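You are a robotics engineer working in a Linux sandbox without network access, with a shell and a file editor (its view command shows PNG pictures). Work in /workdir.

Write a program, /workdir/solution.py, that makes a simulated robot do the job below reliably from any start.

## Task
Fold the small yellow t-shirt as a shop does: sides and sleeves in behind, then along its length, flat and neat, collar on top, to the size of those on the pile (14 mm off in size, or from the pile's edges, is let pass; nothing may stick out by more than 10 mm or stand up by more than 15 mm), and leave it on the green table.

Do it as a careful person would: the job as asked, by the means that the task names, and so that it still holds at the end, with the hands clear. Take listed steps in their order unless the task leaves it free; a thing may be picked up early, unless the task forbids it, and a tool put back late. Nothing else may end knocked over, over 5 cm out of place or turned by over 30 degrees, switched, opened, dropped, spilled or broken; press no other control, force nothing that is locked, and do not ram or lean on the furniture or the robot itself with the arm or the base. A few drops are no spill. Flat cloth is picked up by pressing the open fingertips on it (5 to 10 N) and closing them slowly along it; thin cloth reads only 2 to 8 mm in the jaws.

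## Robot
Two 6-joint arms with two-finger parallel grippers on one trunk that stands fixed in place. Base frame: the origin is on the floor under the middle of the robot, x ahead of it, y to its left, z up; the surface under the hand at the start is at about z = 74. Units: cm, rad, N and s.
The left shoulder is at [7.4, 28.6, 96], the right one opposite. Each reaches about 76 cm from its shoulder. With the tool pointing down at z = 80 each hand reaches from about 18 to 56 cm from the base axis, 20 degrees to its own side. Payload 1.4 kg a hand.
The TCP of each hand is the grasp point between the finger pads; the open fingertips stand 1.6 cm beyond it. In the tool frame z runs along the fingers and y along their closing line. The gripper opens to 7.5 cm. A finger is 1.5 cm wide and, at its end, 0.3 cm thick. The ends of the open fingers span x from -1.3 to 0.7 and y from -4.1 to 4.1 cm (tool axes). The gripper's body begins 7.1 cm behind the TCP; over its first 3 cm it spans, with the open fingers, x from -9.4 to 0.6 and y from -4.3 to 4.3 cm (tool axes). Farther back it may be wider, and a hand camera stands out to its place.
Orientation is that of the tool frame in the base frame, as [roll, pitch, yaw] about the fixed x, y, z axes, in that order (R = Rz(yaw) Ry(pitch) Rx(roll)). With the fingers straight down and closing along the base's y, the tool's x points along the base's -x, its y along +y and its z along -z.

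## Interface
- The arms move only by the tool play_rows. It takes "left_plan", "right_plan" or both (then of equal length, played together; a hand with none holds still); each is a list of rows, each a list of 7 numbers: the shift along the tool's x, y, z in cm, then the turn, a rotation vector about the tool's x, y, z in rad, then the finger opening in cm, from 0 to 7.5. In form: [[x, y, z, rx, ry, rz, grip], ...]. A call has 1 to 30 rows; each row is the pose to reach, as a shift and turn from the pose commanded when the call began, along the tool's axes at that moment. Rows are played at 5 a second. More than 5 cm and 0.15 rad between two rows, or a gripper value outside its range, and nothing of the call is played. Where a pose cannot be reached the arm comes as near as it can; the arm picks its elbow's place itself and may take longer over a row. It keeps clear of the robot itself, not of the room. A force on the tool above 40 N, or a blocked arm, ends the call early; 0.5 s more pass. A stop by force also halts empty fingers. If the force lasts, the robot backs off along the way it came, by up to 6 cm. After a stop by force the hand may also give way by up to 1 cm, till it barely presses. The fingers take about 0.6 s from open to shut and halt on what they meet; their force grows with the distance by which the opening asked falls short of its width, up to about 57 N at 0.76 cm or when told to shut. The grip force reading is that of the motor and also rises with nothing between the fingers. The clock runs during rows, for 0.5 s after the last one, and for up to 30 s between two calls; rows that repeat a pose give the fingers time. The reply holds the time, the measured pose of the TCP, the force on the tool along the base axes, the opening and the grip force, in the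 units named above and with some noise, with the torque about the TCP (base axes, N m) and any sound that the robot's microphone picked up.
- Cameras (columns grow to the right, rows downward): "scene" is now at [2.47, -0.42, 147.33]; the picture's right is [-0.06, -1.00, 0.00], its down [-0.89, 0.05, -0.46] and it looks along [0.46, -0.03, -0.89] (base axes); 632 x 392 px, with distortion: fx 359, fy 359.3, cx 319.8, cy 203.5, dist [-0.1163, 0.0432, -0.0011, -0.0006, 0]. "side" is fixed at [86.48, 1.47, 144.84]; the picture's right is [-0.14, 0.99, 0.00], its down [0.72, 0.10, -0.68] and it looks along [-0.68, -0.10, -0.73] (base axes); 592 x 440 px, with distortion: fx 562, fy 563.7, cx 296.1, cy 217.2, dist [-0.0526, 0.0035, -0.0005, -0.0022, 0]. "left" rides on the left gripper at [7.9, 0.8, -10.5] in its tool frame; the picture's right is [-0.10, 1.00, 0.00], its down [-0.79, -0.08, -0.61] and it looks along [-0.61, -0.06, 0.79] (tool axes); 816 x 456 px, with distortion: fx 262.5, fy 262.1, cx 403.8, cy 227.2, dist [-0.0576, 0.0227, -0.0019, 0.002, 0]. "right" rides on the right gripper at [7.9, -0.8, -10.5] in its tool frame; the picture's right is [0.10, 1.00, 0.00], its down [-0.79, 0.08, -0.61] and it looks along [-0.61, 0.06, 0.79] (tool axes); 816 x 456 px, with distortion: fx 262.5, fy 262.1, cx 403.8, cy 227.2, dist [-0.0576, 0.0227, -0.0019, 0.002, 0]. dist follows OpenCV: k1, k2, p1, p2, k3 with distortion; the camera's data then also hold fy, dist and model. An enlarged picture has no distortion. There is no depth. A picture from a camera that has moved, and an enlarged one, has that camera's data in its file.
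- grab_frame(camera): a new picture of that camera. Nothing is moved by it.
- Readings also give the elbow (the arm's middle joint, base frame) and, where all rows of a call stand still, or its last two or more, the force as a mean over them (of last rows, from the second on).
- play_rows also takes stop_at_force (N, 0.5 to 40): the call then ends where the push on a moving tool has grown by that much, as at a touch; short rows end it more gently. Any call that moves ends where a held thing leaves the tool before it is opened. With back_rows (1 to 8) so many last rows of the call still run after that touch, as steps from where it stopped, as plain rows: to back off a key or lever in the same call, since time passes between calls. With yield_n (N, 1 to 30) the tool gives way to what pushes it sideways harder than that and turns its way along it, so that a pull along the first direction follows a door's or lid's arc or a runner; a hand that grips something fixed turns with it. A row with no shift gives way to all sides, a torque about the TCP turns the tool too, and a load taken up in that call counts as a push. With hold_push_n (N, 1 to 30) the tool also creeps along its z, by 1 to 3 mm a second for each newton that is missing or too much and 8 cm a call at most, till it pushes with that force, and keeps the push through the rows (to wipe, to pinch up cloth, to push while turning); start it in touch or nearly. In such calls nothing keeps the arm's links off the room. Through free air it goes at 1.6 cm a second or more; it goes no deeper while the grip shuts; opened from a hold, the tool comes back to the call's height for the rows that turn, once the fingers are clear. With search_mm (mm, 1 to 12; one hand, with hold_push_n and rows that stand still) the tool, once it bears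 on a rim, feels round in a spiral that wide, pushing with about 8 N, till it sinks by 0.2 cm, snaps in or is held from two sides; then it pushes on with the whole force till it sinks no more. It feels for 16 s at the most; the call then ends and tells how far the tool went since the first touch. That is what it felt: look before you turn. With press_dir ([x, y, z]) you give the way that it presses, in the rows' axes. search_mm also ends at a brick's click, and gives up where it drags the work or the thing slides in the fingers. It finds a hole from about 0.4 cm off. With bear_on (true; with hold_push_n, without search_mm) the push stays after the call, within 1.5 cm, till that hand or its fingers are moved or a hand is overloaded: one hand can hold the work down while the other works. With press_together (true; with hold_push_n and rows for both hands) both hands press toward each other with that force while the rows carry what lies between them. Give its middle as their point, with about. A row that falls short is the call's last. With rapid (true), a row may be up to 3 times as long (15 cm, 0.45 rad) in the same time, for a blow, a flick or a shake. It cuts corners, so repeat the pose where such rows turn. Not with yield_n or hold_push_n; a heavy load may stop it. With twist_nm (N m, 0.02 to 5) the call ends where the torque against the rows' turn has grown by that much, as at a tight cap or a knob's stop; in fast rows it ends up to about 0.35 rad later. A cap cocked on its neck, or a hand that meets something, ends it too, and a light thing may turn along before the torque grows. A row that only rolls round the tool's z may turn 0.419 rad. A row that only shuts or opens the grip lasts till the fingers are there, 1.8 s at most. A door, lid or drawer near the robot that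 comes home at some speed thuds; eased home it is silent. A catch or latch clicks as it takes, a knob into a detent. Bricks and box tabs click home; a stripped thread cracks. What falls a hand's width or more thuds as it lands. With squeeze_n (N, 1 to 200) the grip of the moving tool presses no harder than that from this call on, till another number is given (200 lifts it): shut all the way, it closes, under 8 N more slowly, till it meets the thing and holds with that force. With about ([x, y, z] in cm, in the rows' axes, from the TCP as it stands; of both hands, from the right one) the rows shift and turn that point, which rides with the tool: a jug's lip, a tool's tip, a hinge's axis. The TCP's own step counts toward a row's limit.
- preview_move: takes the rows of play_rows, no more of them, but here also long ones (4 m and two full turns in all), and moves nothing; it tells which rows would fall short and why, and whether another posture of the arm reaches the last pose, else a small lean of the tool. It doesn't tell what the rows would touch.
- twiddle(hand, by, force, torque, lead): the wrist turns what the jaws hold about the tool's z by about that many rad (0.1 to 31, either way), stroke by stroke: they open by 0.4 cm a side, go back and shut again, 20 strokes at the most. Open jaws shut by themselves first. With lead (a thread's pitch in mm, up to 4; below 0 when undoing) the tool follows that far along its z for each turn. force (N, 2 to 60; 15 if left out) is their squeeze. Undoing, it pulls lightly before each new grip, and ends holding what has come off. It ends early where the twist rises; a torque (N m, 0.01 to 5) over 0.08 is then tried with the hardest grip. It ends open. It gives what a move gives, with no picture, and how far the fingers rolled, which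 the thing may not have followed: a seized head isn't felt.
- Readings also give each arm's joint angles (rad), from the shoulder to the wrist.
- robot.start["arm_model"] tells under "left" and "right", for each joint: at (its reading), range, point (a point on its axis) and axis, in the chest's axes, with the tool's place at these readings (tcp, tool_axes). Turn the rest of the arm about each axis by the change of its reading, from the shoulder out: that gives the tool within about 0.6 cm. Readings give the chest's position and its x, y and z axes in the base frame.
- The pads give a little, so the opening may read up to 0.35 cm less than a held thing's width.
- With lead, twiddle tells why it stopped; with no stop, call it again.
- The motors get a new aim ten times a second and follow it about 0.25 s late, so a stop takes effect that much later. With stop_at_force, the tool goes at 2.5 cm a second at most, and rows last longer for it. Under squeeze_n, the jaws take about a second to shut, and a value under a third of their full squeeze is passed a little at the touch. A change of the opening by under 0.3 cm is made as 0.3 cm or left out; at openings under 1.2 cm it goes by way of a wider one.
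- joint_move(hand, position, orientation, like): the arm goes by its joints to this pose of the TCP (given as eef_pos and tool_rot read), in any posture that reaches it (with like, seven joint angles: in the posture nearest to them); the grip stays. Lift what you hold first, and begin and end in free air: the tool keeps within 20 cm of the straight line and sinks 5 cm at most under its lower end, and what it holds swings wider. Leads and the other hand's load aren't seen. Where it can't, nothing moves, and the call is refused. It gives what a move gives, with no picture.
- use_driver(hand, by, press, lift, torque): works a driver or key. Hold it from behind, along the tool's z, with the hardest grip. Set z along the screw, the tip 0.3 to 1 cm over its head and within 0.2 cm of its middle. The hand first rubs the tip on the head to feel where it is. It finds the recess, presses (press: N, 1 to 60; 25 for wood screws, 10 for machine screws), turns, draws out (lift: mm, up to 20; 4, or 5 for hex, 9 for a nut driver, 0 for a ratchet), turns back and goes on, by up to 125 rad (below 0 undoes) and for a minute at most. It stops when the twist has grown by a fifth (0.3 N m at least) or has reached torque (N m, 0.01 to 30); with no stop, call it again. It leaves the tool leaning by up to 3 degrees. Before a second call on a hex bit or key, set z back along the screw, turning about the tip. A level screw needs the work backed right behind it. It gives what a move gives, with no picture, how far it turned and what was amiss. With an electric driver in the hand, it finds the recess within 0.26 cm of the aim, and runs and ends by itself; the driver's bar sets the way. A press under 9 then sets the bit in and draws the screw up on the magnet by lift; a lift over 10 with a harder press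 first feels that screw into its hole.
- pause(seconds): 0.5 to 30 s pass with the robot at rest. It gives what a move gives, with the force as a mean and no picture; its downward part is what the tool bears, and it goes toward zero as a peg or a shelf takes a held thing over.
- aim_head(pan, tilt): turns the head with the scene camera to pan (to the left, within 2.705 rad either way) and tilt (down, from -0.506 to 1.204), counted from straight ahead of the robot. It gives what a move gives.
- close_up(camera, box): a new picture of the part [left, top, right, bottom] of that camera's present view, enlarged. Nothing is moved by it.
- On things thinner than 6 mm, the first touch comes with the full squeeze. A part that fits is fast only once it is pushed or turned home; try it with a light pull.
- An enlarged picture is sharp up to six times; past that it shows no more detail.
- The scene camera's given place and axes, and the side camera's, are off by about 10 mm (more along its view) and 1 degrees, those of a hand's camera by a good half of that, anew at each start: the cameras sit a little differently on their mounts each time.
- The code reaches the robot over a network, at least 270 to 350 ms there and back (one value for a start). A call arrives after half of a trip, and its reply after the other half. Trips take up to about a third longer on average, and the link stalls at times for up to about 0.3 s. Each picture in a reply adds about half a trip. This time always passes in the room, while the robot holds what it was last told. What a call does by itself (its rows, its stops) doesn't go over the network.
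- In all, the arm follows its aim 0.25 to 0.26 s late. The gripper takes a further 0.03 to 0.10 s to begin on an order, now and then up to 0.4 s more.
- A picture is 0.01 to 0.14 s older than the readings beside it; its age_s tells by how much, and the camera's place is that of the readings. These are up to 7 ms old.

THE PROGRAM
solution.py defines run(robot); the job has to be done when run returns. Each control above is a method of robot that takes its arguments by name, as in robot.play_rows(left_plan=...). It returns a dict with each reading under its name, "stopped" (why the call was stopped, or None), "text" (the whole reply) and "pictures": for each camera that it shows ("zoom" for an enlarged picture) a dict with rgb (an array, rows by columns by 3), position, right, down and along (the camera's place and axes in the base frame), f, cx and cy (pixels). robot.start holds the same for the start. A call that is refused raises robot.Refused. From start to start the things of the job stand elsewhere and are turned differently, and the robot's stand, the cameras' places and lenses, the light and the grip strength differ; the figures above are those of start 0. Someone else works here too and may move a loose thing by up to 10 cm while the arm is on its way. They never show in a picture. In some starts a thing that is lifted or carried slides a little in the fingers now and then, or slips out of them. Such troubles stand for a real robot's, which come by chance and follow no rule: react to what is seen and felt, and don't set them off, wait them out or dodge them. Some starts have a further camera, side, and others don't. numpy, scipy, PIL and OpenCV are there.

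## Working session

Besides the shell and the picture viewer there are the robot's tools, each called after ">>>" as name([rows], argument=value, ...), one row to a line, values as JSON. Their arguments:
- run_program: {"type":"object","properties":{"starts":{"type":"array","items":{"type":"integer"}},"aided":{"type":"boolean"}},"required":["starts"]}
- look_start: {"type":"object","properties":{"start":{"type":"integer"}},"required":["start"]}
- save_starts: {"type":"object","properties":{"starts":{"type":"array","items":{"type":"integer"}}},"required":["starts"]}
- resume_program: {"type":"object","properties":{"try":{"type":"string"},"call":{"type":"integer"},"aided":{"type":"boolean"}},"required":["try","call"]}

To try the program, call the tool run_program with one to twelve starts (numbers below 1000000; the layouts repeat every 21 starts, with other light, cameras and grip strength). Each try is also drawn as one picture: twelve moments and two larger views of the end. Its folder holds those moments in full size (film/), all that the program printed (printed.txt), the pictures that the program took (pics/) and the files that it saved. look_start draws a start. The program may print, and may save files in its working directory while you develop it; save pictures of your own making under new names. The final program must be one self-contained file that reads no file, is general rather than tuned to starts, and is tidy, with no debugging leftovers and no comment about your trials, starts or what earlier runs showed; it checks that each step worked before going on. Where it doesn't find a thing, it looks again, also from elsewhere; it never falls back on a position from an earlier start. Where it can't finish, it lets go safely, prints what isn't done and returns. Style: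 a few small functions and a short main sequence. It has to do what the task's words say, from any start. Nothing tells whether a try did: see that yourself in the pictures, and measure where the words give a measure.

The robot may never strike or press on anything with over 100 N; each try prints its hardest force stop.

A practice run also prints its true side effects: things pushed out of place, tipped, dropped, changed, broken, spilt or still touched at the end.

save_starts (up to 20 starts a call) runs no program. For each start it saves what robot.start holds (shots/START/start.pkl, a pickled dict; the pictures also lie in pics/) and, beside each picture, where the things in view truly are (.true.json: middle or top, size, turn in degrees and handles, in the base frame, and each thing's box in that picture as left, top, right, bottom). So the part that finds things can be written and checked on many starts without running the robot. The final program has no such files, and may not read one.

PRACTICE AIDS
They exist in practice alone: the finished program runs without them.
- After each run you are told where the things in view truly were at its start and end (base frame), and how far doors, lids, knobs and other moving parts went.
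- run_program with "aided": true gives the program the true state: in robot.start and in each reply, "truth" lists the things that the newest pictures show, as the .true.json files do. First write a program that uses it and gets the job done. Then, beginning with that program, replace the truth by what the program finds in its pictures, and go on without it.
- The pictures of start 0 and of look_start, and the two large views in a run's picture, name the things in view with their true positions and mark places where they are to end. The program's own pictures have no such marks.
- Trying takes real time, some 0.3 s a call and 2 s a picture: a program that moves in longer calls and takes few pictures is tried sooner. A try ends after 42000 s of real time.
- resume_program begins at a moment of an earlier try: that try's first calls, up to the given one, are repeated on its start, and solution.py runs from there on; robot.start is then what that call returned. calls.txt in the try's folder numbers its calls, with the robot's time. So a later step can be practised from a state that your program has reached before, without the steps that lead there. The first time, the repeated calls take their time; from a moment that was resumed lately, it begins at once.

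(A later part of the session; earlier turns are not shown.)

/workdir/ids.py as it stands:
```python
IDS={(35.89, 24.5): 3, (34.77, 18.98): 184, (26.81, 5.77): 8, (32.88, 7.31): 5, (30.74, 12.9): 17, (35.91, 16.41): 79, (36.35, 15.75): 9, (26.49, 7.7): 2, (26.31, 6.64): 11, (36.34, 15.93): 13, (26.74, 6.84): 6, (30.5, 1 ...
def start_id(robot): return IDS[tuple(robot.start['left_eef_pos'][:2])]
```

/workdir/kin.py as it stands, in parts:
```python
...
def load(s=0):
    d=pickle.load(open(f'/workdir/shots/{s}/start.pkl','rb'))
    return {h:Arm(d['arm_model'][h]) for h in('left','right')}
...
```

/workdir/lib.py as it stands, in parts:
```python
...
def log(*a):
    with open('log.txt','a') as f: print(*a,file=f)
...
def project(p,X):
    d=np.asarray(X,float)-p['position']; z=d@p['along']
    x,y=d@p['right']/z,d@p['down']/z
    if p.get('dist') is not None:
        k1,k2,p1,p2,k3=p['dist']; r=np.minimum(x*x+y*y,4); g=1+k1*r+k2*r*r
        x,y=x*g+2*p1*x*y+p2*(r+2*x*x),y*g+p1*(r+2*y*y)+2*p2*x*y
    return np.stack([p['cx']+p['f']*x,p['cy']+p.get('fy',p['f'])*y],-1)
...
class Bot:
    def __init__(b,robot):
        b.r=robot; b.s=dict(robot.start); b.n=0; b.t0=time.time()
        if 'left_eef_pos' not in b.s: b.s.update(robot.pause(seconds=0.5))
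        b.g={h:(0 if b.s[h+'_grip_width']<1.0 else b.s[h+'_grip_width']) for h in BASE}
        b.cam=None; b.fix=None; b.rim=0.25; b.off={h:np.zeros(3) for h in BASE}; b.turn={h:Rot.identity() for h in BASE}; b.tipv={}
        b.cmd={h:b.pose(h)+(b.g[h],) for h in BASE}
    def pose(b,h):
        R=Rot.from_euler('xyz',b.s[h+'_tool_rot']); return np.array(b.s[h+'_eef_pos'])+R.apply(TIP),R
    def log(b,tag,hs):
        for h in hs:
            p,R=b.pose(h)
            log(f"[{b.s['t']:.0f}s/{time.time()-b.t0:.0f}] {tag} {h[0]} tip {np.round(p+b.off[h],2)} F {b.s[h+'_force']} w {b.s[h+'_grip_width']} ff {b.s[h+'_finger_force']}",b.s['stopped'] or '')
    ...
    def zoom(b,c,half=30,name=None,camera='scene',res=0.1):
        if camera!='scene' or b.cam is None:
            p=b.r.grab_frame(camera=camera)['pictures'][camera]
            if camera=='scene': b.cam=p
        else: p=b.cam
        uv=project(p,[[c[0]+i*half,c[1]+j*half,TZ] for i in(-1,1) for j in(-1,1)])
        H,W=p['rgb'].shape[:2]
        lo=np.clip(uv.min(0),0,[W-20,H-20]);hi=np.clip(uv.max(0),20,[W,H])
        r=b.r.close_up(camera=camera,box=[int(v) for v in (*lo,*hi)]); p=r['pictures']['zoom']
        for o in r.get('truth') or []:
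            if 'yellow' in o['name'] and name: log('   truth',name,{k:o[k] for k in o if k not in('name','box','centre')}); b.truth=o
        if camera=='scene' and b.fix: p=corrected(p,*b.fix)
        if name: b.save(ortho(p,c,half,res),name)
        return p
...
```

```bash
cd /workdir; cat > tmp/tru.py <<'E'
import sys,re,glob,ast,numpy as np,cv2
np.set_printoptions(precision=1,suppress=True)
for d in sorted(glob.glob(f'runs/{sys.argv[1]}_start*'),key=lambda d:int(d.split('start')[1])):
    L=open(d+'/log.txt').read()
    for nm in sys.argv[2].split(','):
        m=re.findall(r'truth '+nm+r' (\{.*\})',L)
        if not m: continue
        t=ast.literal_eval(m[-1]); c=np.array(t['corners']); o=np.array(t['own_corners']); n=np.array(t['neck'])
        v=o[1,:2]-o[0,:2]; v/=np.linalg.norm(v); u=np.array([v[1],-v[0]]); h=(o[0,:2]+o[1,:2])/2
        Q=np.c_[(c[:,:2]-h)@u,(c[:,:2]-h)@v]; s=re.findall(r'SIZE '+nm+r' len (\S+) hem \S+ wid (\S+)',L)
        print(d.split('start')[1].rjust(3),nm,'a',Q[:,0],'s',Q[:,1],'neck',np.array([(n[:2]-h)@u,(n[:2]-h)@v]),'z',round(t['top_z']-74,1),'cz',c[:,2]-74,s[-1:] )
E
python3 tmp/tru.py 017 E; python3 tmp/tru.py 017 start | head -3;  python3 tmp/tru.py 017 L | head -4
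```

```text
  0 E a [-0.1  0.3 16.6 15.1] s [ 8.9 -8.4 -7.3  8.8] neck [ 1.2 -0.7] z 4.0 cz [0.2 1.  0.7 1.3] [('17.7', '17.7')]
  1 E a [-0.5 -0.  16.9 15.7] s [ 9.1 -6.7 -5.9  9.3] neck [2.3 0. ] z 3.6 cz [0.5 1.1 1.5 2.2] [('17.5', '16.5')]
  3 E a [16.1  0.1  0.2 16.4] s [ 8.7  8.6 -8.5 -7.9] neck [ 1.2 -0.1] z 3.7 cz [0.4 0.2 1.  1.8] [('17.3', '17.5')]
  5 E a [-0.1  0.3 17.7 17.3] s [ 8.2 -8.6 -7.3  8.1] neck [ 3.8 -0.9] z 3.7 cz [1.2 0.2 1.2 1.6] [('19.5', '18.2')]
  6 E a [-1.6  0.2 18.8 18.7] s [ 6.3 -7.2 -5.  10.1] neck [8.2 1.8] z 4.5 cz [1.2 0.2 0.3 2.1] [('22.0', '16.8')]
  7 E a [-0.2  0.6 17.8 16. ] s [ 8.7 -8.8 -6.   9. ] neck [3.1 0.1] z 3.6 cz [1.2 0.8 1.6 2.4] [('18.5', '17.5')]
 10 E a [14.6  0.2 -0.4 16. ] s [  4.7   7.2 -12.6 -12.4] neck [ 1.4 -5.9] z 4.3 cz [1.  0.3 0.3 1.8] [('17.6', '20.7')]
 11 E a [15.9 -0.1  0.4 16.2] s [ 8.4  8.9 -8.7 -8.1] neck [1.2 1.1] z 3.5 cz [0.2 0.9 1.1 0.8] [('16.7', '17.8')]
 13 E a [-0.2  0.1 16.2 16.6] s [ 9.5 -8.3 -7.3  9.1] neck [ 2.1 -0.1] z 4.0 cz [1.  1.  0.2 1.1] [('18.0', '18.0')]
 15 E a [-0.3 -0.1 18.6 17.2] s [ 8.7 -6.7 -5.6  8.7] neck [ 5.2 -0.7] z 3.2 cz [0.2 0.6 2.  2.3] [('20.1', '17.4')]
 17 E a [-0.1  0.  16.7 16.3] s [ 9.1 -7.9 -6.8  8.6] neck [ 1.9 -1.2] z 3.9 cz [0.9 0.9 2.6 1.1] [('17.9', '17.1')]
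 19 E a [ 0.1 -0.2 15.9 16.3] s [ 9.5 -7.7 -7.   8.3] neck [1.8 0.2] z 4.6 cz [0.8 0.9 0.6 1.1] [('17.7', '17.2')]
  0 start a [27. -0. -0. 27.] s [ 20.8  13.5 -13.5 -20.9] neck [34.3 -0.1] z 0.9 cz [0.3 0.5 0.2 0.3] []
  1 start a [26.9 -0.  -0.  27. ] s [ 21.   13.5 -13.5 -20.9] neck [34.2  0.1] z 0.9 cz [0.3 0.5 0.2 0.3] []
  3 start a [-0.  0. 27. 27.] s [ 13.4 -13.4 -21.   20.9] neck [34.3 -0.1] z 0.9 cz [0.5 0.2 0.3 0.3] []
  0 L a [33.7 -0.4  0.1 33.7] s [ 8.   8.3 -7.8 -5. ] neck [33.9  1.8] z 3.6 cz [0.5 1.1 1.2 0.9] []
  1 L a [32.6 -0.2 -0.2 33.4] s [ 9.8  8.4 -6.2 -5. ] neck [33.6  1.9] z 2.6 cz [0.5 0.2 1.2 0.8] []
  3 L a [33.6  0.2 -0.5 32.6] s [ 6.3  8.6 -7.9 -8.4] neck [33.7 -0.7] z 3.1 cz [0.6 1.2 0.6 0.8] []
  5 L a [32.7 -0.5  0.5 33.9] s [ 9.4  7.1 -8.3 -5.6] neck [33.9  1.5] z 2.5 cz [0.6 1.  1.2 0.3] []
```

```bash
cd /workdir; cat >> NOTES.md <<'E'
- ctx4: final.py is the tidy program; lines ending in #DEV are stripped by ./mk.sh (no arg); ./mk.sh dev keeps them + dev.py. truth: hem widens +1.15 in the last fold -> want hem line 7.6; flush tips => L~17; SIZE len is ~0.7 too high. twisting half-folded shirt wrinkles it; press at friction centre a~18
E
cat > final.py <<'E'
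"""Fold the small yellow t-shirt to the size of those on the pile.

The shirt lies back up, its hem toward the robot. It is slid square and within reach, the right hand folds in
one side and then the other by the sleeve, and both hands bring the shoulders over onto the hem. Before each step
the head camera tells how far the job has got. Near the cloth the hand cameras correct the arms' own readings.

Lengths are in cm. On the shirt, `a` runs from the hem to the collar and `s` from the middle line to the left.
"""
import cv2
import numpy as np
from scipy.ndimage import median_filter
from scipy.optimize import least_squares
from scipy.spatial import cKDTree
from scipy.spatial.transform import Rotation as Rot

TABLE = 74.0
UP = np.array([0.0, 0.0, 1.0])
LEVEL = np.array([1.0, 1.0, 0.0])
SIDE = {'left': 1, 'right': -1}
BASE = {'left': np.array([6.0, 30.0]), 'right': np.array([6.0, -30.0])}
PARK = {'left': ([30, 24, 96], -0.2), 'right': ([18, -54, 96], -1.0)}
TIP = np.array([0.5, 0.0, 1.6])         # where the fingertips touch, in the tool's axes
EMPTY = 0.015                           # shut jaws that read less hold no cloth

HALF_SHIRT = [(0, 0), (0, 13.45), (20.45, 13.6), (19.2, 17.2), (26.3, 21.7), (27.1, 21.3), (31.2, 14.3),
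              (34.9, 5.9), (35.9, 4.7), (34.9, 2.4), (34.65, 0)]
LENGTH = 35.9
PILE_SIZE = np.array([17.8, 16.3])      # length and width of a folded shirt
LEEWAY = 1.4
FOLD_LINE = 7.6                         # the side folds spread a little under the last fold
FLAT, ONE_SIDE, STRIP, FOLDED = range(4)


class Upset(Exception):
    """A step went wrong; it can be begun again after a new look."""


class Failed(Exception):
    """The job can't be finished."""


# ---------------------------------------------------------------- geometry

class Frame:
    """Where the shirt lies: the middle of its hem, and its heading."""

    def __init__(self, x, y, heading):
        self.origin, self.heading = np.array([x, y, TABLE]), heading
        self.u = np.array([np.cos(heading), np.sin(heading), 0])
        self.v = np.array([-np.sin(heading), np.cos(heading), 0])

    def __call__(self, a, s, height=0):
        return self.origin + a * self.u + s * self.v + height * UP

    def local(self, points):
        return (points[..., :2] - self.origin[:2]) @ np.c_[self.u[:2], self.v[:2]]

    def numbers(self):
        return np.r_[self.origin[:2], self.heading]

    def toward(self, other, part, pivot):
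        """The frame part of the way to another, the shirt's point `pivot` going straight."""
        heading = self.heading + (other.heading - self.heading) * part
        return frame_through(self(*pivot) * (1 - part) + other(*pivot) * part, pivot, heading)


def frame_through(place, point, heading):
    """The frame that has the shirt's point (a, s) at this place."""
    return Frame(*(place[:2] - Frame(0, 0, heading)(*point)[:2]), heading)


def stage_outlines():
    """Close points (a, s) on the shirt's outline at each stage of the job."""
    corners = np.array(HALF_SHIRT + [(a, -s) for a, s in HALF_SHIRT[-2::-1]])
    flat = np.vstack([np.linspace(p, q, int(np.linalg.norm(q - p) * 10), endpoint=False)
                      for p, q in zip(corners[:-1], corners[1:])])
    half = PILE_SIZE[1] / 2
    return {FLAT: flat,
            ONE_SIDE: np.clip(flat, [0, -FOLD_LINE], [LENGTH, 99]),
            STRIP: np.clip(flat, [0, -FOLD_LINE], [LENGTH, FOLD_LINE]),
            FOLDED: np.clip(flat, [0, -half], [PILE_SIZE[0] + 1, half])}


SHAPES = stage_outlines()


def tool(heading, tilt):
    """The tool pointing down, tilted so that the fingers point out along `heading` and their tips stay level."""
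    return Rot.from_euler('ZY', [heading, -tilt]) * Rot.from_matrix(np.diag([-1.0, 1.0, -1.0]))


def reach_margin(hand, tip, turn):
    """How far the arm is from being stretched or at its wrist's stop, and the normal of the arm's plane."""
    wrist = tip + turn.apply([-4.39, 0, -16.64] - TIP)
    out = np.r_[wrist[:2] - BASE[hand], 0]
    radius = np.linalg.norm(out)
    fingers = turn.apply(UP)
    link = np.arctan2(fingers @ out / radius, fingers[2]) % (2 * np.pi)
    x, y = radius - 2 - 7.4 * np.sin(link), wrist[2] - 96 - 7.4 * np.cos(link)
    span = np.hypot(x, y)
    forearm = np.arctan2(x, y) + np.arccos(np.clip((span ** 2 + 25.23 ** 2 - 26.4 ** 2) / (2 * span * 25.23), -1, 1))
    return min((50.6 - span) / 10, 1.72 - link + forearm), np.cross(out / radius, UP)


def eased(hand, tip, turn):
    """This turn of the tool, leant outward no more than it takes to reach the point."""
    normal = reach_margin(hand, tip, turn)[1]
    for lean in np.arange(0, 0.9, 0.02):
        leant = Rot.from_rotvec(normal * lean) * turn
        if reach_margin(hand, tip, leant)[0] >= 0:
            break
    return leant


def least_tilt(hand, tip, heading, lean=Rot.identity(), most=0.6):
    """The least tilt of the tool at which the arm reaches this point with ease."""
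    for tilt in np.arange(0.1, most + 0.01, 0.05):
        if reach_margin(hand, tip, lean * tool(heading, tilt))[0] > 0.08:
            break
    return tilt


# ---------------------------------------------------------------- pictures

def lens(pic):
    matrix = np.array([[pic['f'], 0, pic['cx']], [0, pic.get('fy', pic['f']), pic['cy']], [0, 0, 1.0]])
    return matrix, np.zeros(5) if pic.get('dist') is None else np.array(pic['dist'], float)


def project(pic, points):
    """The pixels at which points of the room show."""
    d = (np.asarray(points, float) - pic['position']) @ np.c_[pic['right'], pic['down'], pic['along']]
    matrix, (k1, k2, p1, p2, _) = lens(pic)
    x, y = d[..., 0] / d[..., 2], d[..., 1] / d[..., 2]
    r = np.minimum(x * x + y * y, 4)
    gain = 1 + k1 * r + k2 * r * r
    x, y = x * gain + 2 * p1 * x * y + p2 * (r + 2 * x * x), y * gain + p1 * (r + 2 * y * y) + 2 * p2 * x * y
    return np.stack([x, y, np.ones_like(x)], -1) @ matrix[:2].T


def rays(pic, pixels):
    """The unit rays through these pixels."""
    if not len(pixels):
        return np.zeros((0, 3))
    xy = cv2.undistortPoints(np.asarray(pixels, float).reshape(-1, 1, 2), *lens(pic)).reshape(-1, 2)
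    d = xy[:, :1] * pic['right'] + xy[:, 1:] * pic['down'] + pic['along']
    return d / np.linalg.norm(d, axis=1, keepdims=True)


def hit(eye, directions, height):
    """Where rays meet the level plane at this height over the table."""
    return (eye + directions * (TABLE + height - eye[2]) / np.minimum(directions[:, 2:], -1e-3))[:, :2]


def shifted(pic, pivot, error):
    """The picture with its camera turned about a pivot by error[3:] and shifted by error[:3]."""
    turn = Rot.from_rotvec(error[3:])
    return {**pic, 'position': pivot + error[:3] + turn.apply(pic['position'] - pivot),
            **{axis: turn.apply(pic[axis]) for axis in ('right', 'down', 'along')}}


def edge_pixels(pic, gap=4, whole=False):
    """Pixels where yellow cloth borders on the green table; with `whole`, those of the biggest piece alone."""
    r, g, b = cv2.split(cv2.GaussianBlur(pic['rgb'].astype(np.float32), (0, 0), 1.0) + 1)
    red, blue, lit = np.log(r / g), np.log(b / g), np.maximum(r, g) > 32
    table = lit & (red < -0.07) & (blue < -0.08)
    red0, blue0 = (np.median(red[table]), np.median(blue[table])) if table.sum() > 200 else (-0.2, -0.27)
    red, blue = red - red0, blue - blue0

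    def clean(mask, size):
        return cv2.morphologyEx((lit & mask).astype(np.uint8), cv2.MORPH_OPEN, np.ones((size, size), np.uint8))

    yellow = clean((red > 0.2) & (blue < -0.25), 3)
    border = cv2.dilate(clean((red < 0.1) & (blue > -0.15) & (blue < 0.12), 2), np.ones((2 * gap + 1,) * 2, np.uint8))
    border[:3] = border[-3:] = border[:, :3] = border[:, -3:] = 0
    contours = cv2.findContours(yellow, cv2.RETR_EXTERNAL, cv2.CHAIN_APPROX_NONE)[0]
    pieces = [c[border[c[:, 0, 1], c[:, 0, 0]] > 0, 0] for c in contours if cv2.contourArea(c) > 400]
    pieces.append(np.zeros((0, 2), int))
    return max(pieces, key=len) if whole else np.vstack(pieces)


def outline(pic, height=0.4, whole=False):
    """The cloth's edge as points (x, y), taken to lie at this height over the table."""
    return hit(pic['position'], rays(pic, edge_pixels(pic, whole=whole)), height)


def thinned(points, count):
    return points[::max(1, len(points) // count)]


def fit(points, shape, guess):
    """The frame near `guess` that lays a shape on the points, and the share of them that it explains."""
    if len(points) < 20 or len(shape) < 20:
        return guess, 0.0
    tree, points, x = cKDTree(shape), thinned(points, 300), guess.numbers()

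    def misses(x):
        return tree.query(Frame(*x).local(points))[0]

    for scale in (1.5, 0.6, 0.25):
        x = least_squares(misses, x, loss='cauchy', f_scale=scale, x_scale=[1, 1, 0.05], max_nfev=25).x
    return Frame(*x), float((misses(x) < 0.5).mean())


def recognise(points, edge):
    """The stage whose outline is most like these points: how like (0 to 1), the stage and its frame."""
    found = []
    for stage, shape in SHAPES.items():
        for heading in (-0.35, 0, 0.35):
            a, s = Frame(0, 0, heading).local(points).T
            far_end = Frame(0, 0, heading)(a.max(), (s.min() + s.max()) / 2)
            guess = frame_through(far_end, (shape[:, 0].max(), (shape[:, 1].min() + shape[:, 1].max()) / 2), heading)
            frame = fit(points, shape, guess)[0]
            seen, due = frame.local(points), shape[frame.origin[0] + shape @ [frame.u[0], frame.v[0]] > edge + 1]
            if len(due):
                likeness = (cKDTree(shape).query(seen)[0] < 1).mean() * (cKDTree(seen).query(due)[0] < 1).mean()
                found.append((likeness, stage, frame))
    return max(found, key=lambda f: f[0], default=(0, None, None))


def camera_error(pic, pixels, pivot, edge, height, guess, spread, rounds):
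    """The shift and turn of a camera (see `shifted`) that lay these pixels on a known edge, and the share that fit."""
    d, tree, arm = thinned(rays(pic, pixels), 250), cKDTree(edge), pic['position'] - pivot

    def misses(x):
        turn = Rot.from_rotvec(x[3:])
        return tree.query(hit(pivot + x[:3] + turn.apply(arm), turn.apply(d), height))[0] * np.sqrt(-d[:, 2])

    x = guess
    for scale, weight in rounds:
        x = least_squares(lambda x: np.r_[np.sqrt(np.log1p((misses(x) / scale) ** 2) * weight / len(d)),
                                          (x - guess) / spread], x, x_scale=spread, max_nfev=30).x
    return x, float((misses(x) < 0.3).mean())


def fingertips(pic, tip, turn, width):
    """The way from a hand's camera to the middle of its fingertips, in the tool's axes; they stand before cloth."""
    red, pixels = cv2.GaussianBlur(pic['rgb'][..., 0].astype(np.float32), (0, 0), 0.7), []
    for side in (-1, 1):
        u, v = project(pic, tip + turn.apply([0, side * (width / 2 + 0.2), 0])).astype(int)
        window = red[v - 28:v + 32, u - 30:u + 30]
        labels = cv2.connectedComponents((window < 0.66 * np.median(window[:25])).astype(np.uint8))[1]
        rows, columns = np.nonzero(labels == np.bincount(labels[-1], labels[-1] > 0).argmax())
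        if not labels[-1].any() or rows.min() == 0:
            return turn.inv().apply(tip - pic['position'])
        pixels.append([u - 30 + columns[rows <= rows.min() + 2].mean(), v - 28 + rows.min()])
    d = turn.inv().apply(rays(pic, pixels))
    d /= np.linalg.norm(d[:, [0, 2]], axis=1, keepdims=True)
    return d.mean(0) * (width + 0.5) / (d[1, 1] - d[0, 1])


def gripper_mask(pic, tip, turn, width):
    """The part of a hand's picture that its own gripper may hide."""
    mask, w = np.zeros(pic['rgb'].shape[:2], np.uint8), width / 2
    finger = np.array([(0.2, w, 0.2), (0.2, w + 0.5, 0.2), (-2, w, 0), (-8, w, -7), (0.2, w, -8), (0.2, w + 2.4, -7)])
    body = [(x, y, z) for x, z in ((0.3, -7.3), (1, -12)) for y in (-6.5, 6.5)]
    for part in (finger, finger * [1, -1, 1], body):
        cv2.fillConvexPoly(mask, cv2.convexHull(project(pic, tip + turn.apply(part)).astype(np.int32)), 1)
    return cv2.dilate(mask, np.ones((13, 13), np.uint8)) > 0


def table_map(pic, shirt):
    """The x of the table's near edge, and the y of the pile's near side (None where no pile shows)."""
    (hem_x, hem_y), steps = shirt.origin[:2], np.arange(55, -55, -0.25)
    x, y = np.meshgrid(hem_x + 17 + steps, hem_y - 12 + steps, indexing='ij')
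    grid = np.stack([x, y, np.full_like(x, TABLE)], -1)
    top = cv2.remap(np.ascontiguousarray(pic['rgb']), project(pic, grid).astype(np.float32), None, cv2.INTER_LINEAR)
    top = cv2.GaussianBlur(top.astype(np.float32), (0, 0), 1.2) + 2
    red, blue, lit = np.log(top[..., 0] / top[..., 1]), np.log(top[..., 2] / top[..., 1]), top.max(2) > 20
    green = lit & (x > hem_x) & (x < hem_x + 35) & (np.abs(y - hem_y) < 30) & (red < 0)
    red, blue = red - np.median(red[green]), blue - np.median(blue[green])
    table = ((lit & (red < 0.15)) | (blue < -0.25))[x[:, 0] < hem_x + 6][:, np.abs(y[0] - hem_y) < 16]
    edge = x[x[:, 0] < hem_x + 6, 0][np.argmin(median_filter(table.mean(1), 11) > 0.5)] + 1.45
    other = (lit & (blue > 0.11) & (red < 0.1) & (x > edge + 3) & (x < edge + 45) & (y < hem_y)).astype(np.uint8)
    count, labels, stats, _ = cv2.connectedComponentsWithStats(
        cv2.morphologyEx(other, cv2.MORPH_OPEN, np.ones((7, 7), np.uint8)))
    if count < 2:
        return edge, None
    pile = grid[labels == 1 + stats[1:, cv2.CC_STAT_AREA].argmax()]
    return edge, hit(pic['position'], pile - pic['position'], 3.5)[:, 1].max()


# ---------------------------------------------------------------- arms

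class Arm:
    """One arm: what it reads, what it was last told, and how far its readings are off."""

    def __init__(self, name, reading):
        self.name, self.side = name, SIDE[name]
        self.offset, self.twist, self.tip_from_camera = np.zeros(3), Rot.identity(), None
        self.read(reading)
        self.told = (self.tip, self.turn, self.width)

    def read(self, reading):
        self.turn = Rot.from_euler('xyz', reading[self.name + '_tool_rot'])
        self.tip = np.array(reading[self.name + '_eef_pos']) + self.turn.apply(TIP)
        self.width = reading[self.name + '_grip_width']
        self.push = reading[self.name + '_force'][2]

    def place(self):
        """Where the fingertips truly are."""
        return self.tip + self.offset

    def rows(self, poses):
        """The rows for play_rows that lead through these poses (tip, turn, opening)."""
        tip0, turn0, _ = self.told
        back, tcp0 = turn0.inv(), tip0 - turn0.apply(TIP)
        return [np.r_[back.apply(tip - turn.apply(TIP) - tcp0), (back * turn).as_rotvec(),
                      np.clip(width, 0, 7.5)].tolist() for tip, turn, width in poses]


def interpolate(ways, step):
    """Ways of equally many poses, filled in so that no row is longer than `step` or turns too far."""
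    filled = [[] for _ in ways]
    for i in range(len(ways[0]) - 1):
        legs = [(way[i], way[i + 1], (way[i][1].inv() * way[i + 1][1]).as_rotvec()) for way in ways]
        count = int(np.ceil(max(max(np.linalg.norm(q[0] - p[0]) / step, np.linalg.norm(turn) / 0.12, 1e-3)
                                for p, q, turn in legs)))
        for poses, (p, q, turn) in zip(filled, legs):
            poses += [(p[0] + (q[0] - p[0]) * k, p[1] * Rot.from_rotvec(turn * k), p[2] + (q[2] - p[2]) * k)
                      for k in np.arange(1, count + 1) / count]
    return filled


class Bot:
    """The robot, with what it knows of the table and of the shirt."""

    def __init__(self, robot):
        self.robot = robot
        self.arms = self.left, self.right = Arm('left', robot.start), Arm('right', robot.start)
        self.head_pic, self.head_error = None, (np.zeros(3), np.zeros(6))
        self.edge, self.pile = -np.inf, None
        self.stage = self.shirt = self.outline = None

    def play(self, ways, step):
        """Lead arms together through poses (tip, turn, opening) as they read them."""
        ways = {arm: [arm.told] + [(tip, eased(arm.name, tip, turn), width) for tip, turn, width in way]
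                for arm, way in ways.items()}
        filled = interpolate(list(ways.values()), step)
        for first in range(0, len(filled[0]), 30):
            parts = {arm: poses[first:first + 30] for arm, poses in zip(ways, filled)}
            reply = self.robot.play_rows(**{arm.name + '_plan': arm.rows(poses) for arm, poses in parts.items()})
            cut_short = reply['stopped'] or 'out of reach' in reply['text']
            for arm in self.arms:
                arm.read(reply)
            for arm, poses in parts.items():
                arm.told = (arm.tip, arm.turn, poses[-1][2]) if cut_short else poses[-1]
            dev_move(self, parts, reply, cut_short)  #DEV
            if cut_short:
                return

    def go(self, ways, step=3.0, fine=False):
        """Lead arms through true poses (tip, turn[, opening]); `fine` makes up for their present lag."""
        told = {}
        for arm, way in ways.items():
            shift, width = (arm.told[0] - arm.tip if fine else 0) - arm.offset, arm.told[2]
            told[arm] = []
            for tip, turn, *opening in way:
                width = opening[0] if opening else width
                told[arm].append((np.asarray(tip, float) + shift, arm.twist.inv() * turn, width))
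        self.play(told, step)

    def by(self, ways, step=3.0):
        """Lead arms through (shift, opening), counted from what they were last told."""
        self.play({arm: [(arm.told[0] + shift, arm.told[1], width) for shift, width in way]
                   for arm, way in ways.items()}, step)

    def settle(self, poses):
        """Bring arms closely to true poses, against their joints' friction."""
        for _ in range(2):
            if poses:
                self.go({arm: [pose] for arm, pose in poses.items()}, 1.0, fine=True)
            poses = {arm: pose for arm, pose in poses.items()
                     if np.linalg.norm((arm.place() - pose[0]) * [1, 1, 0.5]) >= 0.3}

    def park(self):
        self.go({arm: [(PARK[arm.name][0], tool(PARK[arm.name][1], 0))] for arm in self.arms}, 4.5)

    def grab(self, camera):
        return self.robot.grab_frame(camera=camera)['pictures'][camera]

    def zoom(self, centre, half=26):
        """An enlarged picture from the head of a square of the table."""
        corners = project(self.head_pic, [[centre[0] + i * half, centre[1] + j * half, TABLE]
                                          for i in (-1, 1) for j in (-1, 1)])
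        size = np.array(self.head_pic['rgb'].shape[1::-1])
        box = np.r_[np.clip(corners.min(0), 0, size - 20), np.clip(corners.max(0), 20, size)].astype(int)
        reply = self.robot.close_up(camera='scene', box=box.tolist())
        dev_zoom(self, reply, centre, half)  #DEV
        return shifted(reply['pictures']['zoom'], *self.head_error)

    def view(self, frame):
        """What shows of the shirt's outline while the hands are at work."""
        points = outline(self.zoom(frame(17, 0)))
        return points[np.linalg.norm(points - frame(17, 0)[:2], axis=1) < 36]

    def sight(self, arm, within=32, touching=False):
        """Correct an arm's readings by the shirt's outline in its camera; touching, only tell where the tips are."""
        pic, first = self.grab(arm.name), arm.tip_from_camera is None
        if first:
            arm.tip_from_camera = fingertips(pic, arm.tip, arm.turn, arm.width)
            log('   tipv', arm.name, arm.tip_from_camera)  #DEV
        tip = pic['position'] + arm.turn.apply(arm.tip_from_camera)
        guess = np.r_[arm.place() - tip, arm.twist.as_rotvec()]
        spread = np.array([1, 1, 0.75, 0.03, 0.03, 0.03]) * (2 if first else 1)
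        if touching:
            guess[2], spread[2] = TABLE + 0.1 - tip[2], 0.1
        pixels = edge_pixels(pic, gap=18)
        pixels = pixels[~gripper_mask(pic, tip, arm.turn, arm.width)[pixels[:, 1], pixels[:, 0]]]
        d = rays(pic, pixels)
        pixels = pixels[(d[:, 2] < -0.25) & (np.linalg.norm(hit(pic['position'], d, 0.25) - tip[:2], axis=1) < within)]
        error, share = guess, 0.0
        if len(pixels) >= 20:
            error, share = camera_error(pic, pixels, tip, self.outline, 0.5 if self.stage == STRIP else 0.25,
                                        guess, spread, ((1.5, 30), (0.5, 60), (0.2, 100)))
        log('   sight', arm.name, 'TOUCH' * touching, 'at', tip + error[:3], 'off', tip + error[:3] - arm.tip, 'turn', np.degrees(error[3:]).round(1), 'q', round(share, 2), 'n', len(pixels))  #DEV
        trusted = share > 0.5 and np.linalg.norm((error - guess)[:2]) < 3.5 * spread[0]
        if touching:
            return tip + error[:3] if trusted else arm.place()
        if not trusted:
            raise Upset('the shirt is not where it was seen')
        arm.offset, arm.twist = tip + error[:3] - arm.tip, Rot.from_rotvec(error[3:])


# ---------------------------------------------------------------- looking

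def spot(bot):
    """An enlarged picture of the whole shirt, with the hands out of the way; None if it doesn't show."""
    bot.head_pic = bot.grab('scene')
    points = outline(bot.head_pic, whole=True)
    if len(points) < 60:
        return None
    pic = bot.zoom((points.min(0) + points.max(0)) / 2, 27)
    return pic if len(edge_pixels(pic, whole=True)) >= 200 else None


def survey(bot):
    """Find the flat shirt and the table's edge, and set the cameras right by the shirt's known outline."""
    bot.park()
    for x, y in ((48, -12), (48, -30), (48, 8), (60, -12)):
        bot.robot.aim_head(pan=float(np.arctan2(y, x + 3)), tilt=float(np.arctan2(148 - TABLE, np.hypot(x, y) - 3)))
        pic = spot(bot)
        likeness, stage, shirt = recognise(outline(pic, whole=True), bot.edge) if pic else (0, None, None)
        log('SURVEY', round(likeness, 2), stage)  #DEV
        if stage == FLAT and likeness > 0.7:
            break
    else:
        raise Failed('no flat yellow t-shirt is to be seen')
    known = np.array([shirt(a, s)[:2] for a, s in SHAPES[FLAT]])
    error, _ = camera_error(pic, edge_pixels(pic, whole=True), shirt(17, 0), known, 0.4, np.zeros(6),
                            np.array([2, 2, 1.5, 0.025, 0.025, 0.03]), ((0.6, 100), (0.2, 150)))
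    bot.head_error = shirt(17, 0), error
    bot.edge = table_map(shifted(bot.head_pic, *bot.head_error), shirt)[0]
    log('   calib', error[:3], np.degrees(error[3:]), _, 'edge', round(bot.edge, 1))  #DEV


def look(bot):
    """With the hands out of the way, find how far the shirt is folded and where it and the pile lie."""
    bot.park()
    for _ in range(3):
        pic = spot(bot)
        points = outline(pic, whole=True) if pic else None
        likeness, stage, shirt = recognise(points, bot.edge) if pic else (0, None, None)
        log('LOOK', stage, round(likeness, 2), shirt and shirt.numbers())  #DEV
        if likeness > 0.35:
            break
    else:
        raise Failed('the shirt no longer lies in a shape that can be folded')
    if stage == ONE_SIDE:
        shirt = track(points, shirt, SHAPES[FLAT], lambda a, s: s > -5)
    if stage < STRIP:
        bot.pile = table_map(shifted(bot.head_pic, *bot.head_error), shirt)[1]
    bot.stage, bot.shirt, bot.outline = stage, shirt, points
    dev_look(bot)  #DEV


def track(points, frame, shape, part):
    """The shirt's new frame, from the part of its shape that lies still on the table."""
    found, share = fit(points[part(*frame.local(points).T)], shape[part(*shape.T)], frame)
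    log('   track', found.numbers() - frame.numbers(), round(share, 2))  #DEV
    return found if share > 0.5 else frame


def meet(bot):
    """Let each hand have its first look at the shirt, with its fingertips before plain cloth."""
    shirt = bot.shirt
    if bot.left.tip_from_camera is None:
        x, y = shirt(16, 0)[:2] - BASE['left']
        bearing = Frame(*shirt(16, 0)[:2], np.arctan2(y, x))
        bot.go({bot.left: [(bearing(-15, 0, 11), tool(bearing.heading, 0.35), 7.5)]}, 4.5)
        bot.sight(bot.left, within=55)
        bot.park()
    if bot.right.tip_from_camera is None:
        bot.go({bot.right: [(shirt(12, 0, 14), tool(shirt.heading, 0.1), 7.5)]}, 4.5)
        bot.sight(bot.right, within=55)


# ---------------------------------------------------------------- handling cloth

def backward(turn):
    """A soft, tilted wrist lets the tips creep outward as they press; this much back per cm down makes up for it."""
    fingers = turn.apply(UP)
    return -fingers * LEVEL / abs(fingers[2])


def touch(bot, poses):
    """Set the open fingertips down from just above, till they press."""
    bot.go({arm: [(tip + 2 * UP, turn)] for arm, (tip, turn) in poses.items()}, 1.0, fine=True)
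    bot.go({arm: [(tip + 0.5 * UP, turn), (tip + 1.2 * (backward(turn) - UP), turn)]
            for arm, (tip, turn) in poses.items()}, 0.8, fine=True)
    for _ in range(2):
        light = {arm: backward(turn) - UP for arm, (_, turn) in poses.items() if arm.push < 4.5}
        if light:
            bot.by({arm: [(down / 2, arm.told[2]), (down, arm.told[2])] for arm, down in light.items()})


def press(bot, poses, width, within=32, tolerance=None):
    """Press the open fingertips on the cloth, once more if they miss by over `tolerance`; tell where they are."""
    bot.go({arm: [(tip + 8 * UP, turn, width), (tip + 4 * UP, turn)] for arm, (tip, turn) in poses.items()}, 4.0)
    aims, places = {}, {}
    for arm, (tip, turn) in poses.items():
        bot.sight(arm, within)
        out = np.r_[tip[:2] - BASE[arm.name], 0]
        aims[arm] = tip - out / np.linalg.norm(out) * np.interp(np.linalg.norm(out), [50, 60], [0, 0.6]), turn
    for last in (False, True):
        touch(bot, aims)
        places.update({arm: bot.sight(arm, 12, touching=True) if tolerance else arm.place() for arm in aims})
        misses = {arm: (poses[arm][0] - places[arm]) * LEVEL for arm in aims}
        log('   MISS', *misses.values())  #DEV
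        aims = {arm: (tip + 0.6 * misses[arm], turn) for arm, (tip, turn) in aims.items()
                if tolerance and np.linalg.norm(misses[arm]) > tolerance}
        if last or not aims:
            return places
        bot.go({arm: [(arm.place() + k * UP, turn) for k in (1, 3.5)] for arm, (_, turn) in aims.items()}, 1.5)


def pinch(bot, grips, width, **aiming):
    """Pinch up the cloth's edge, one finger on the cloth and one sweeping in from beside it; tell where it is held.

    A grip is: the inner finger's place, the tool's turn, the side of the outer finger, and a shift for each new try.
    """
    held = {}
    for again in range(3):
        left_to_do = {arm: (tip + again * shift, turn, turn.apply([0, side, 0]) * LEVEL)
                      for arm, (tip, turn, side, shift) in grips.items() if arm not in held}
        places = press(bot, {arm: (tip + out * width / 2, turn) for arm, (tip, turn, out) in left_to_do.items()},
                       width, **aiming)
        openings = [*np.linspace(width, 0, 7)[1:], 0]
        bot.by({arm: [(-out * 0.8 * (width - w), w) for w in openings] for arm, (_, _, out) in left_to_do.items()})
        bot.go({arm: [(arm.place() + 2.5 * UP, turn)] for arm, (_, turn, _) in left_to_do.items()})
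        held.update({arm: places[arm] - out * width / 2 for arm, (_, _, out) in left_to_do.items()
                     if arm.width > EMPTY})
        log('   TRY', again, [arm.name for arm in held])  #DEV
        if len(held) == len(grips):
            return held
    raise Upset('the fingers caught no cloth')


def carry(bot, ways, step, fine=False):
    """Move the hands with cloth in them, and make sure that it is still there."""
    bot.go(ways, step, fine)
    if any(arm.width < EMPTY for arm in ways):
        raise Upset('the cloth slipped from the fingers')


def let_go(bot):
    """Open the fingers wherever they are, and lift the hands clear."""
    low = [arm for arm in bot.arms if arm.place()[2] < TABLE + 18]
    if low:
        bot.by({arm: [(0.3 * UP, max(arm.width, 3.0))] * 3 + [(8 * UP, max(arm.width, 3.0))] for arm in low})


def slide(bot, stops, point, width):
    """Press on a point (a, s) of the shirt and draw it over the table through these frames."""
    arm, frames = bot.right, [bot.shirt] + stops
    tilt = max(least_tilt(arm.name, f(*point), f.heading) for f in frames)
    log('SLIDE', bot.shirt.numbers(), 'to', stops[-1].numbers(), 'tilt', round(tilt, 2))  #DEV
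    press(bot, {arm: (bot.shirt(*point), tool(bot.shirt.heading, tilt))}, width)
    point, depth = bot.shirt.local(arm.place()), (arm.told[0] + arm.offset)[2] - TABLE
    way = []
    for f, g in zip(frames, stops):
        count = int(max(abs(g.heading - f.heading) * 20, np.linalg.norm(g(*point) - f(*point))) / 1.5) + 1
        way += [f.toward(g, k / count, point) for k in range(1, count + 1)]
    bot.go({arm: [(f(*point, depth), tool(f.heading, tilt)) for f in way]})
    rest = (stops[-1](*point) - arm.place()) * LEVEL
    if np.linalg.norm(rest) > 0.5:
        bot.by({arm: [(rest, width)]}, 1.0)
    bot.go({arm: [(arm.place() + k * UP, tool(stops[-1].heading, tilt)) for k in (1, 8)]})


# ---------------------------------------------------------------- the job

def work_place(bot):
    """Where the shirt should lie for its next fold: in reach, clear of the pile, and square."""
    if bot.stage == STRIP:
        return Frame(27, 0, 0)
    rightmost, clearance = (-21, 27) if bot.stage == FLAT else (-28, 12)
    return Frame(bot.edge + 1, max(rightmost, bot.shirt.origin[1] if bot.pile is None else bot.pile + clearance), 0)


def lies_ready(bot):
    x, y, heading = bot.shirt.numbers() - work_place(bot).numbers()
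    return -1.5 < x < 2 and abs(y) < 3 and abs(heading) < (0.08 if bot.stage == FLAT else 0.25)


def bring(bot):
    """Slide the shirt to its work place by its middle. Folded cloth wrinkles if twisted, so that is seldom done."""
    goal = work_place(bot)
    point, width = {FLAT: ((17.6, 0), 7.5), ONE_SIDE: ((17.3, 2.4), 6.0), STRIP: ((17.6, 0), 3.5)}[bot.stage]
    if bot.stage != FLAT and abs(bot.shirt.heading) < 0.25:
        goal = frame_through(goal(*point), point, bot.shirt.heading)
    x, y, heading = goal.numbers()
    slide(bot, [Frame(bot.edge + 1, y, heading), goal] if x < bot.edge - 1 else [goal], point, width)


def fold_at_hem(points, frame, side):
    """How far from the middle line a side's fold meets the hem; nan where that is hidden."""
    a, s = frame.local(points).T * [[1], [side]]
    near = (s > 4) & (s < 13.8) & (np.abs(a - 2.5) < 1.5)
    log('   prof', np.array([np.median(np.r_[s[(s > 4) & (s < 13.8) & (np.abs(a - t) < 1.5)], 0]) for t in range(3, 32, 4)]).round(1))  #DEV
    return np.median(s[near]) if near.sum() > 4 else np.nan


def fold_side(bot, side):
    """Carry a sleeve over the back, and draw it toward the collar till the whole side has followed."""
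    arm, shirt = bot.right, bot.shirt
    shape, width = shirt.local(bot.outline), 4.0
    a, s = (25.9 if side < 0 else 25.4), 19.4
    yaw, rest = (0.0, 1.5) if side < 0 else (0.15, 2.2)

    def lean(part):
        return Rot.from_rotvec(shirt.u * side * 0.45 * part)

    def turn(part, leant=0.3):
        tilt = min(0.6, np.interp(part, [0, 1], tilts) + 0.3 * np.sin(np.pi * part))
        return lean(part * leant) * tool(shirt.heading + yaw * (1 - part), tilt)

    def arc(angle):
        part, radius = angle / np.pi, s - FOLD_LINE
        return shirt(a - np.interp(part, [0, 0.5, 0.8, 1], [0, 1.1, 2, 1.6]),
                     side * (FOLD_LINE + (radius - 3.5 * part) * np.cos(angle)),
                     1.5 + (rest + 1.5) * part + 0.55 * radius * np.sin(angle)), turn(part)

    def other_side(a, s):
        return side * s < 5

    tilts = [least_tilt(arm.name, shirt(a, side * (s + 2), 1), shirt.heading + yaw),
             least_tilt(arm.name, shirt(a + 1.5, side * (2 * FOLD_LINE - s), 3), shirt.heading, lean(1), 0.5)]
    log('FOLD', side, np.array(tilts))  #DEV
    bot.go({arm: [(shirt(a, side * (2 * FOLD_LINE - s), 9), turn(1, 0.6), width)]}, 4.5)
    bot.sight(arm)
    landing = arm.offset, arm.twist
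    grip = shirt(a, side * s), turn(0), side, -0.4 * shirt.u - 0.3 * side * shirt.v
    a, s = shirt.local(pinch(bot, {arm: grip}, width, tolerance=0.7)[arm]) * [1, side]
    log('   PICK', round(a, 2), round(s, 2))  #DEV
    carry(bot, {arm: [arc(angle) for angle in (0.6, 1.0, 1.4)]}, 3.0)
    shirt = track(bot.view(shirt), shirt, shape, other_side)
    arm.offset, arm.twist = landing
    mirrored = 2 * FOLD_LINE - s
    carry(bot, {arm: [arc(angle) for angle in (1.8, 2.2, 2.55, 2.85)]}, 3.0)
    carry(bot, {arm: [(shirt(a + 0.2, side * (mirrored + 2.6), rest + 3), turn(1))]}, 1.5, fine=True)
    for pulls in range(6):
        points = bot.view(shirt)
        shirt = track(points, shirt, shape, other_side)
        wide = fold_at_hem(points, shirt, side) - FOLD_LINE
        now_a, now_s = shirt.local(arm.place())
        log('   HELD', round(now_a - a, 2), round(side * now_s - mirrored, 2), 'z', round(arm.place()[2] - TABLE, 1), 'line', round(wide + FOLD_LINE, 2))  #DEV
        if not wide > 0.35 or pulls == 5:
            break
        pull = np.clip(wide / 1.9, 0.35, 1.4)
        bot.settle({arm: (shirt(now_a + pull, now_s - side * 0.35 * pull, rest + 3), turn(1))})
    bot.settle({arm: (shirt(now_a, side * (mirrored + 1.5), rest), turn(1, 1))})
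    wrist = -arm.told[1].apply(UP)
    wrist -= shirt.u * (wrist @ shirt.u)
    bot.by({arm: [(0.5 * UP, 1.0), (1.2 * UP + 0.5 * wrist, 2.0), (1.5 * UP + 3 * wrist, 2.0),
                  (6 * UP + 4 * wrist, 2.0)]}, 2.3)


def shoulder_turn(arm, shirt, part, lean):
    """The turn of a hand that holds a shoulder, part of the way through the last fold."""
    heading = shirt.heading - arm.side * np.radians(50 + 60 * part)
    return Rot.from_rotvec(-shirt.v * lean) * tool(heading, 0.6)


def take_shoulders(bot):
    """Pinch both shoulder corners; tell where each is held, as (a, s) from the middle between them."""
    shirt, grips, corners = bot.shirt, {}, []
    shape = shirt.local(bot.outline)
    for arm in bot.arms:
        diagonal = np.array([np.sin(np.radians(50)), arm.side * np.cos(np.radians(50))])
        rim = shape[arm.side * shape[:, 1] > 6]
        if len(rim) < 20:
            raise Upset('a shoulder does not show')
        corners.append(rim[rim @ diagonal > (rim @ diagonal).max() - 0.5].mean(0))
        aside = np.array([-abs(diagonal[1]), arm.side * diagonal[0]]) * VAR['aside']  #DEV
        grips[arm] = (shirt(*(corners[-1] - 2.2 * diagonal + aside)), shoulder_turn(arm, shirt, 0, 0), arm.side,
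                      -0.15 * (shirt.u + arm.side * shirt.v))
    held = pinch(bot, grips, 4.5, within=14, tolerance=1.2)
    log('   CORNERS', *corners, 'PICK', *[shirt.local(p) for p in held.values()])  #DEV
    return {arm: shirt.local(held[arm]) - [0, np.mean(corners, 0)[1]] + [0, 0.6 * arm.side] for arm in bot.arms}


def draw_out(bot, holds):
    """Draw the strip away by its shoulders till its hem lies well on the table; tell its frame and its hem's shape."""
    shirt, goal = bot.shirt, Frame(max(bot.edge + 2, 35), 0, 0)
    ahead = goal.origin[0] - 0.8
    for _ in range(3):
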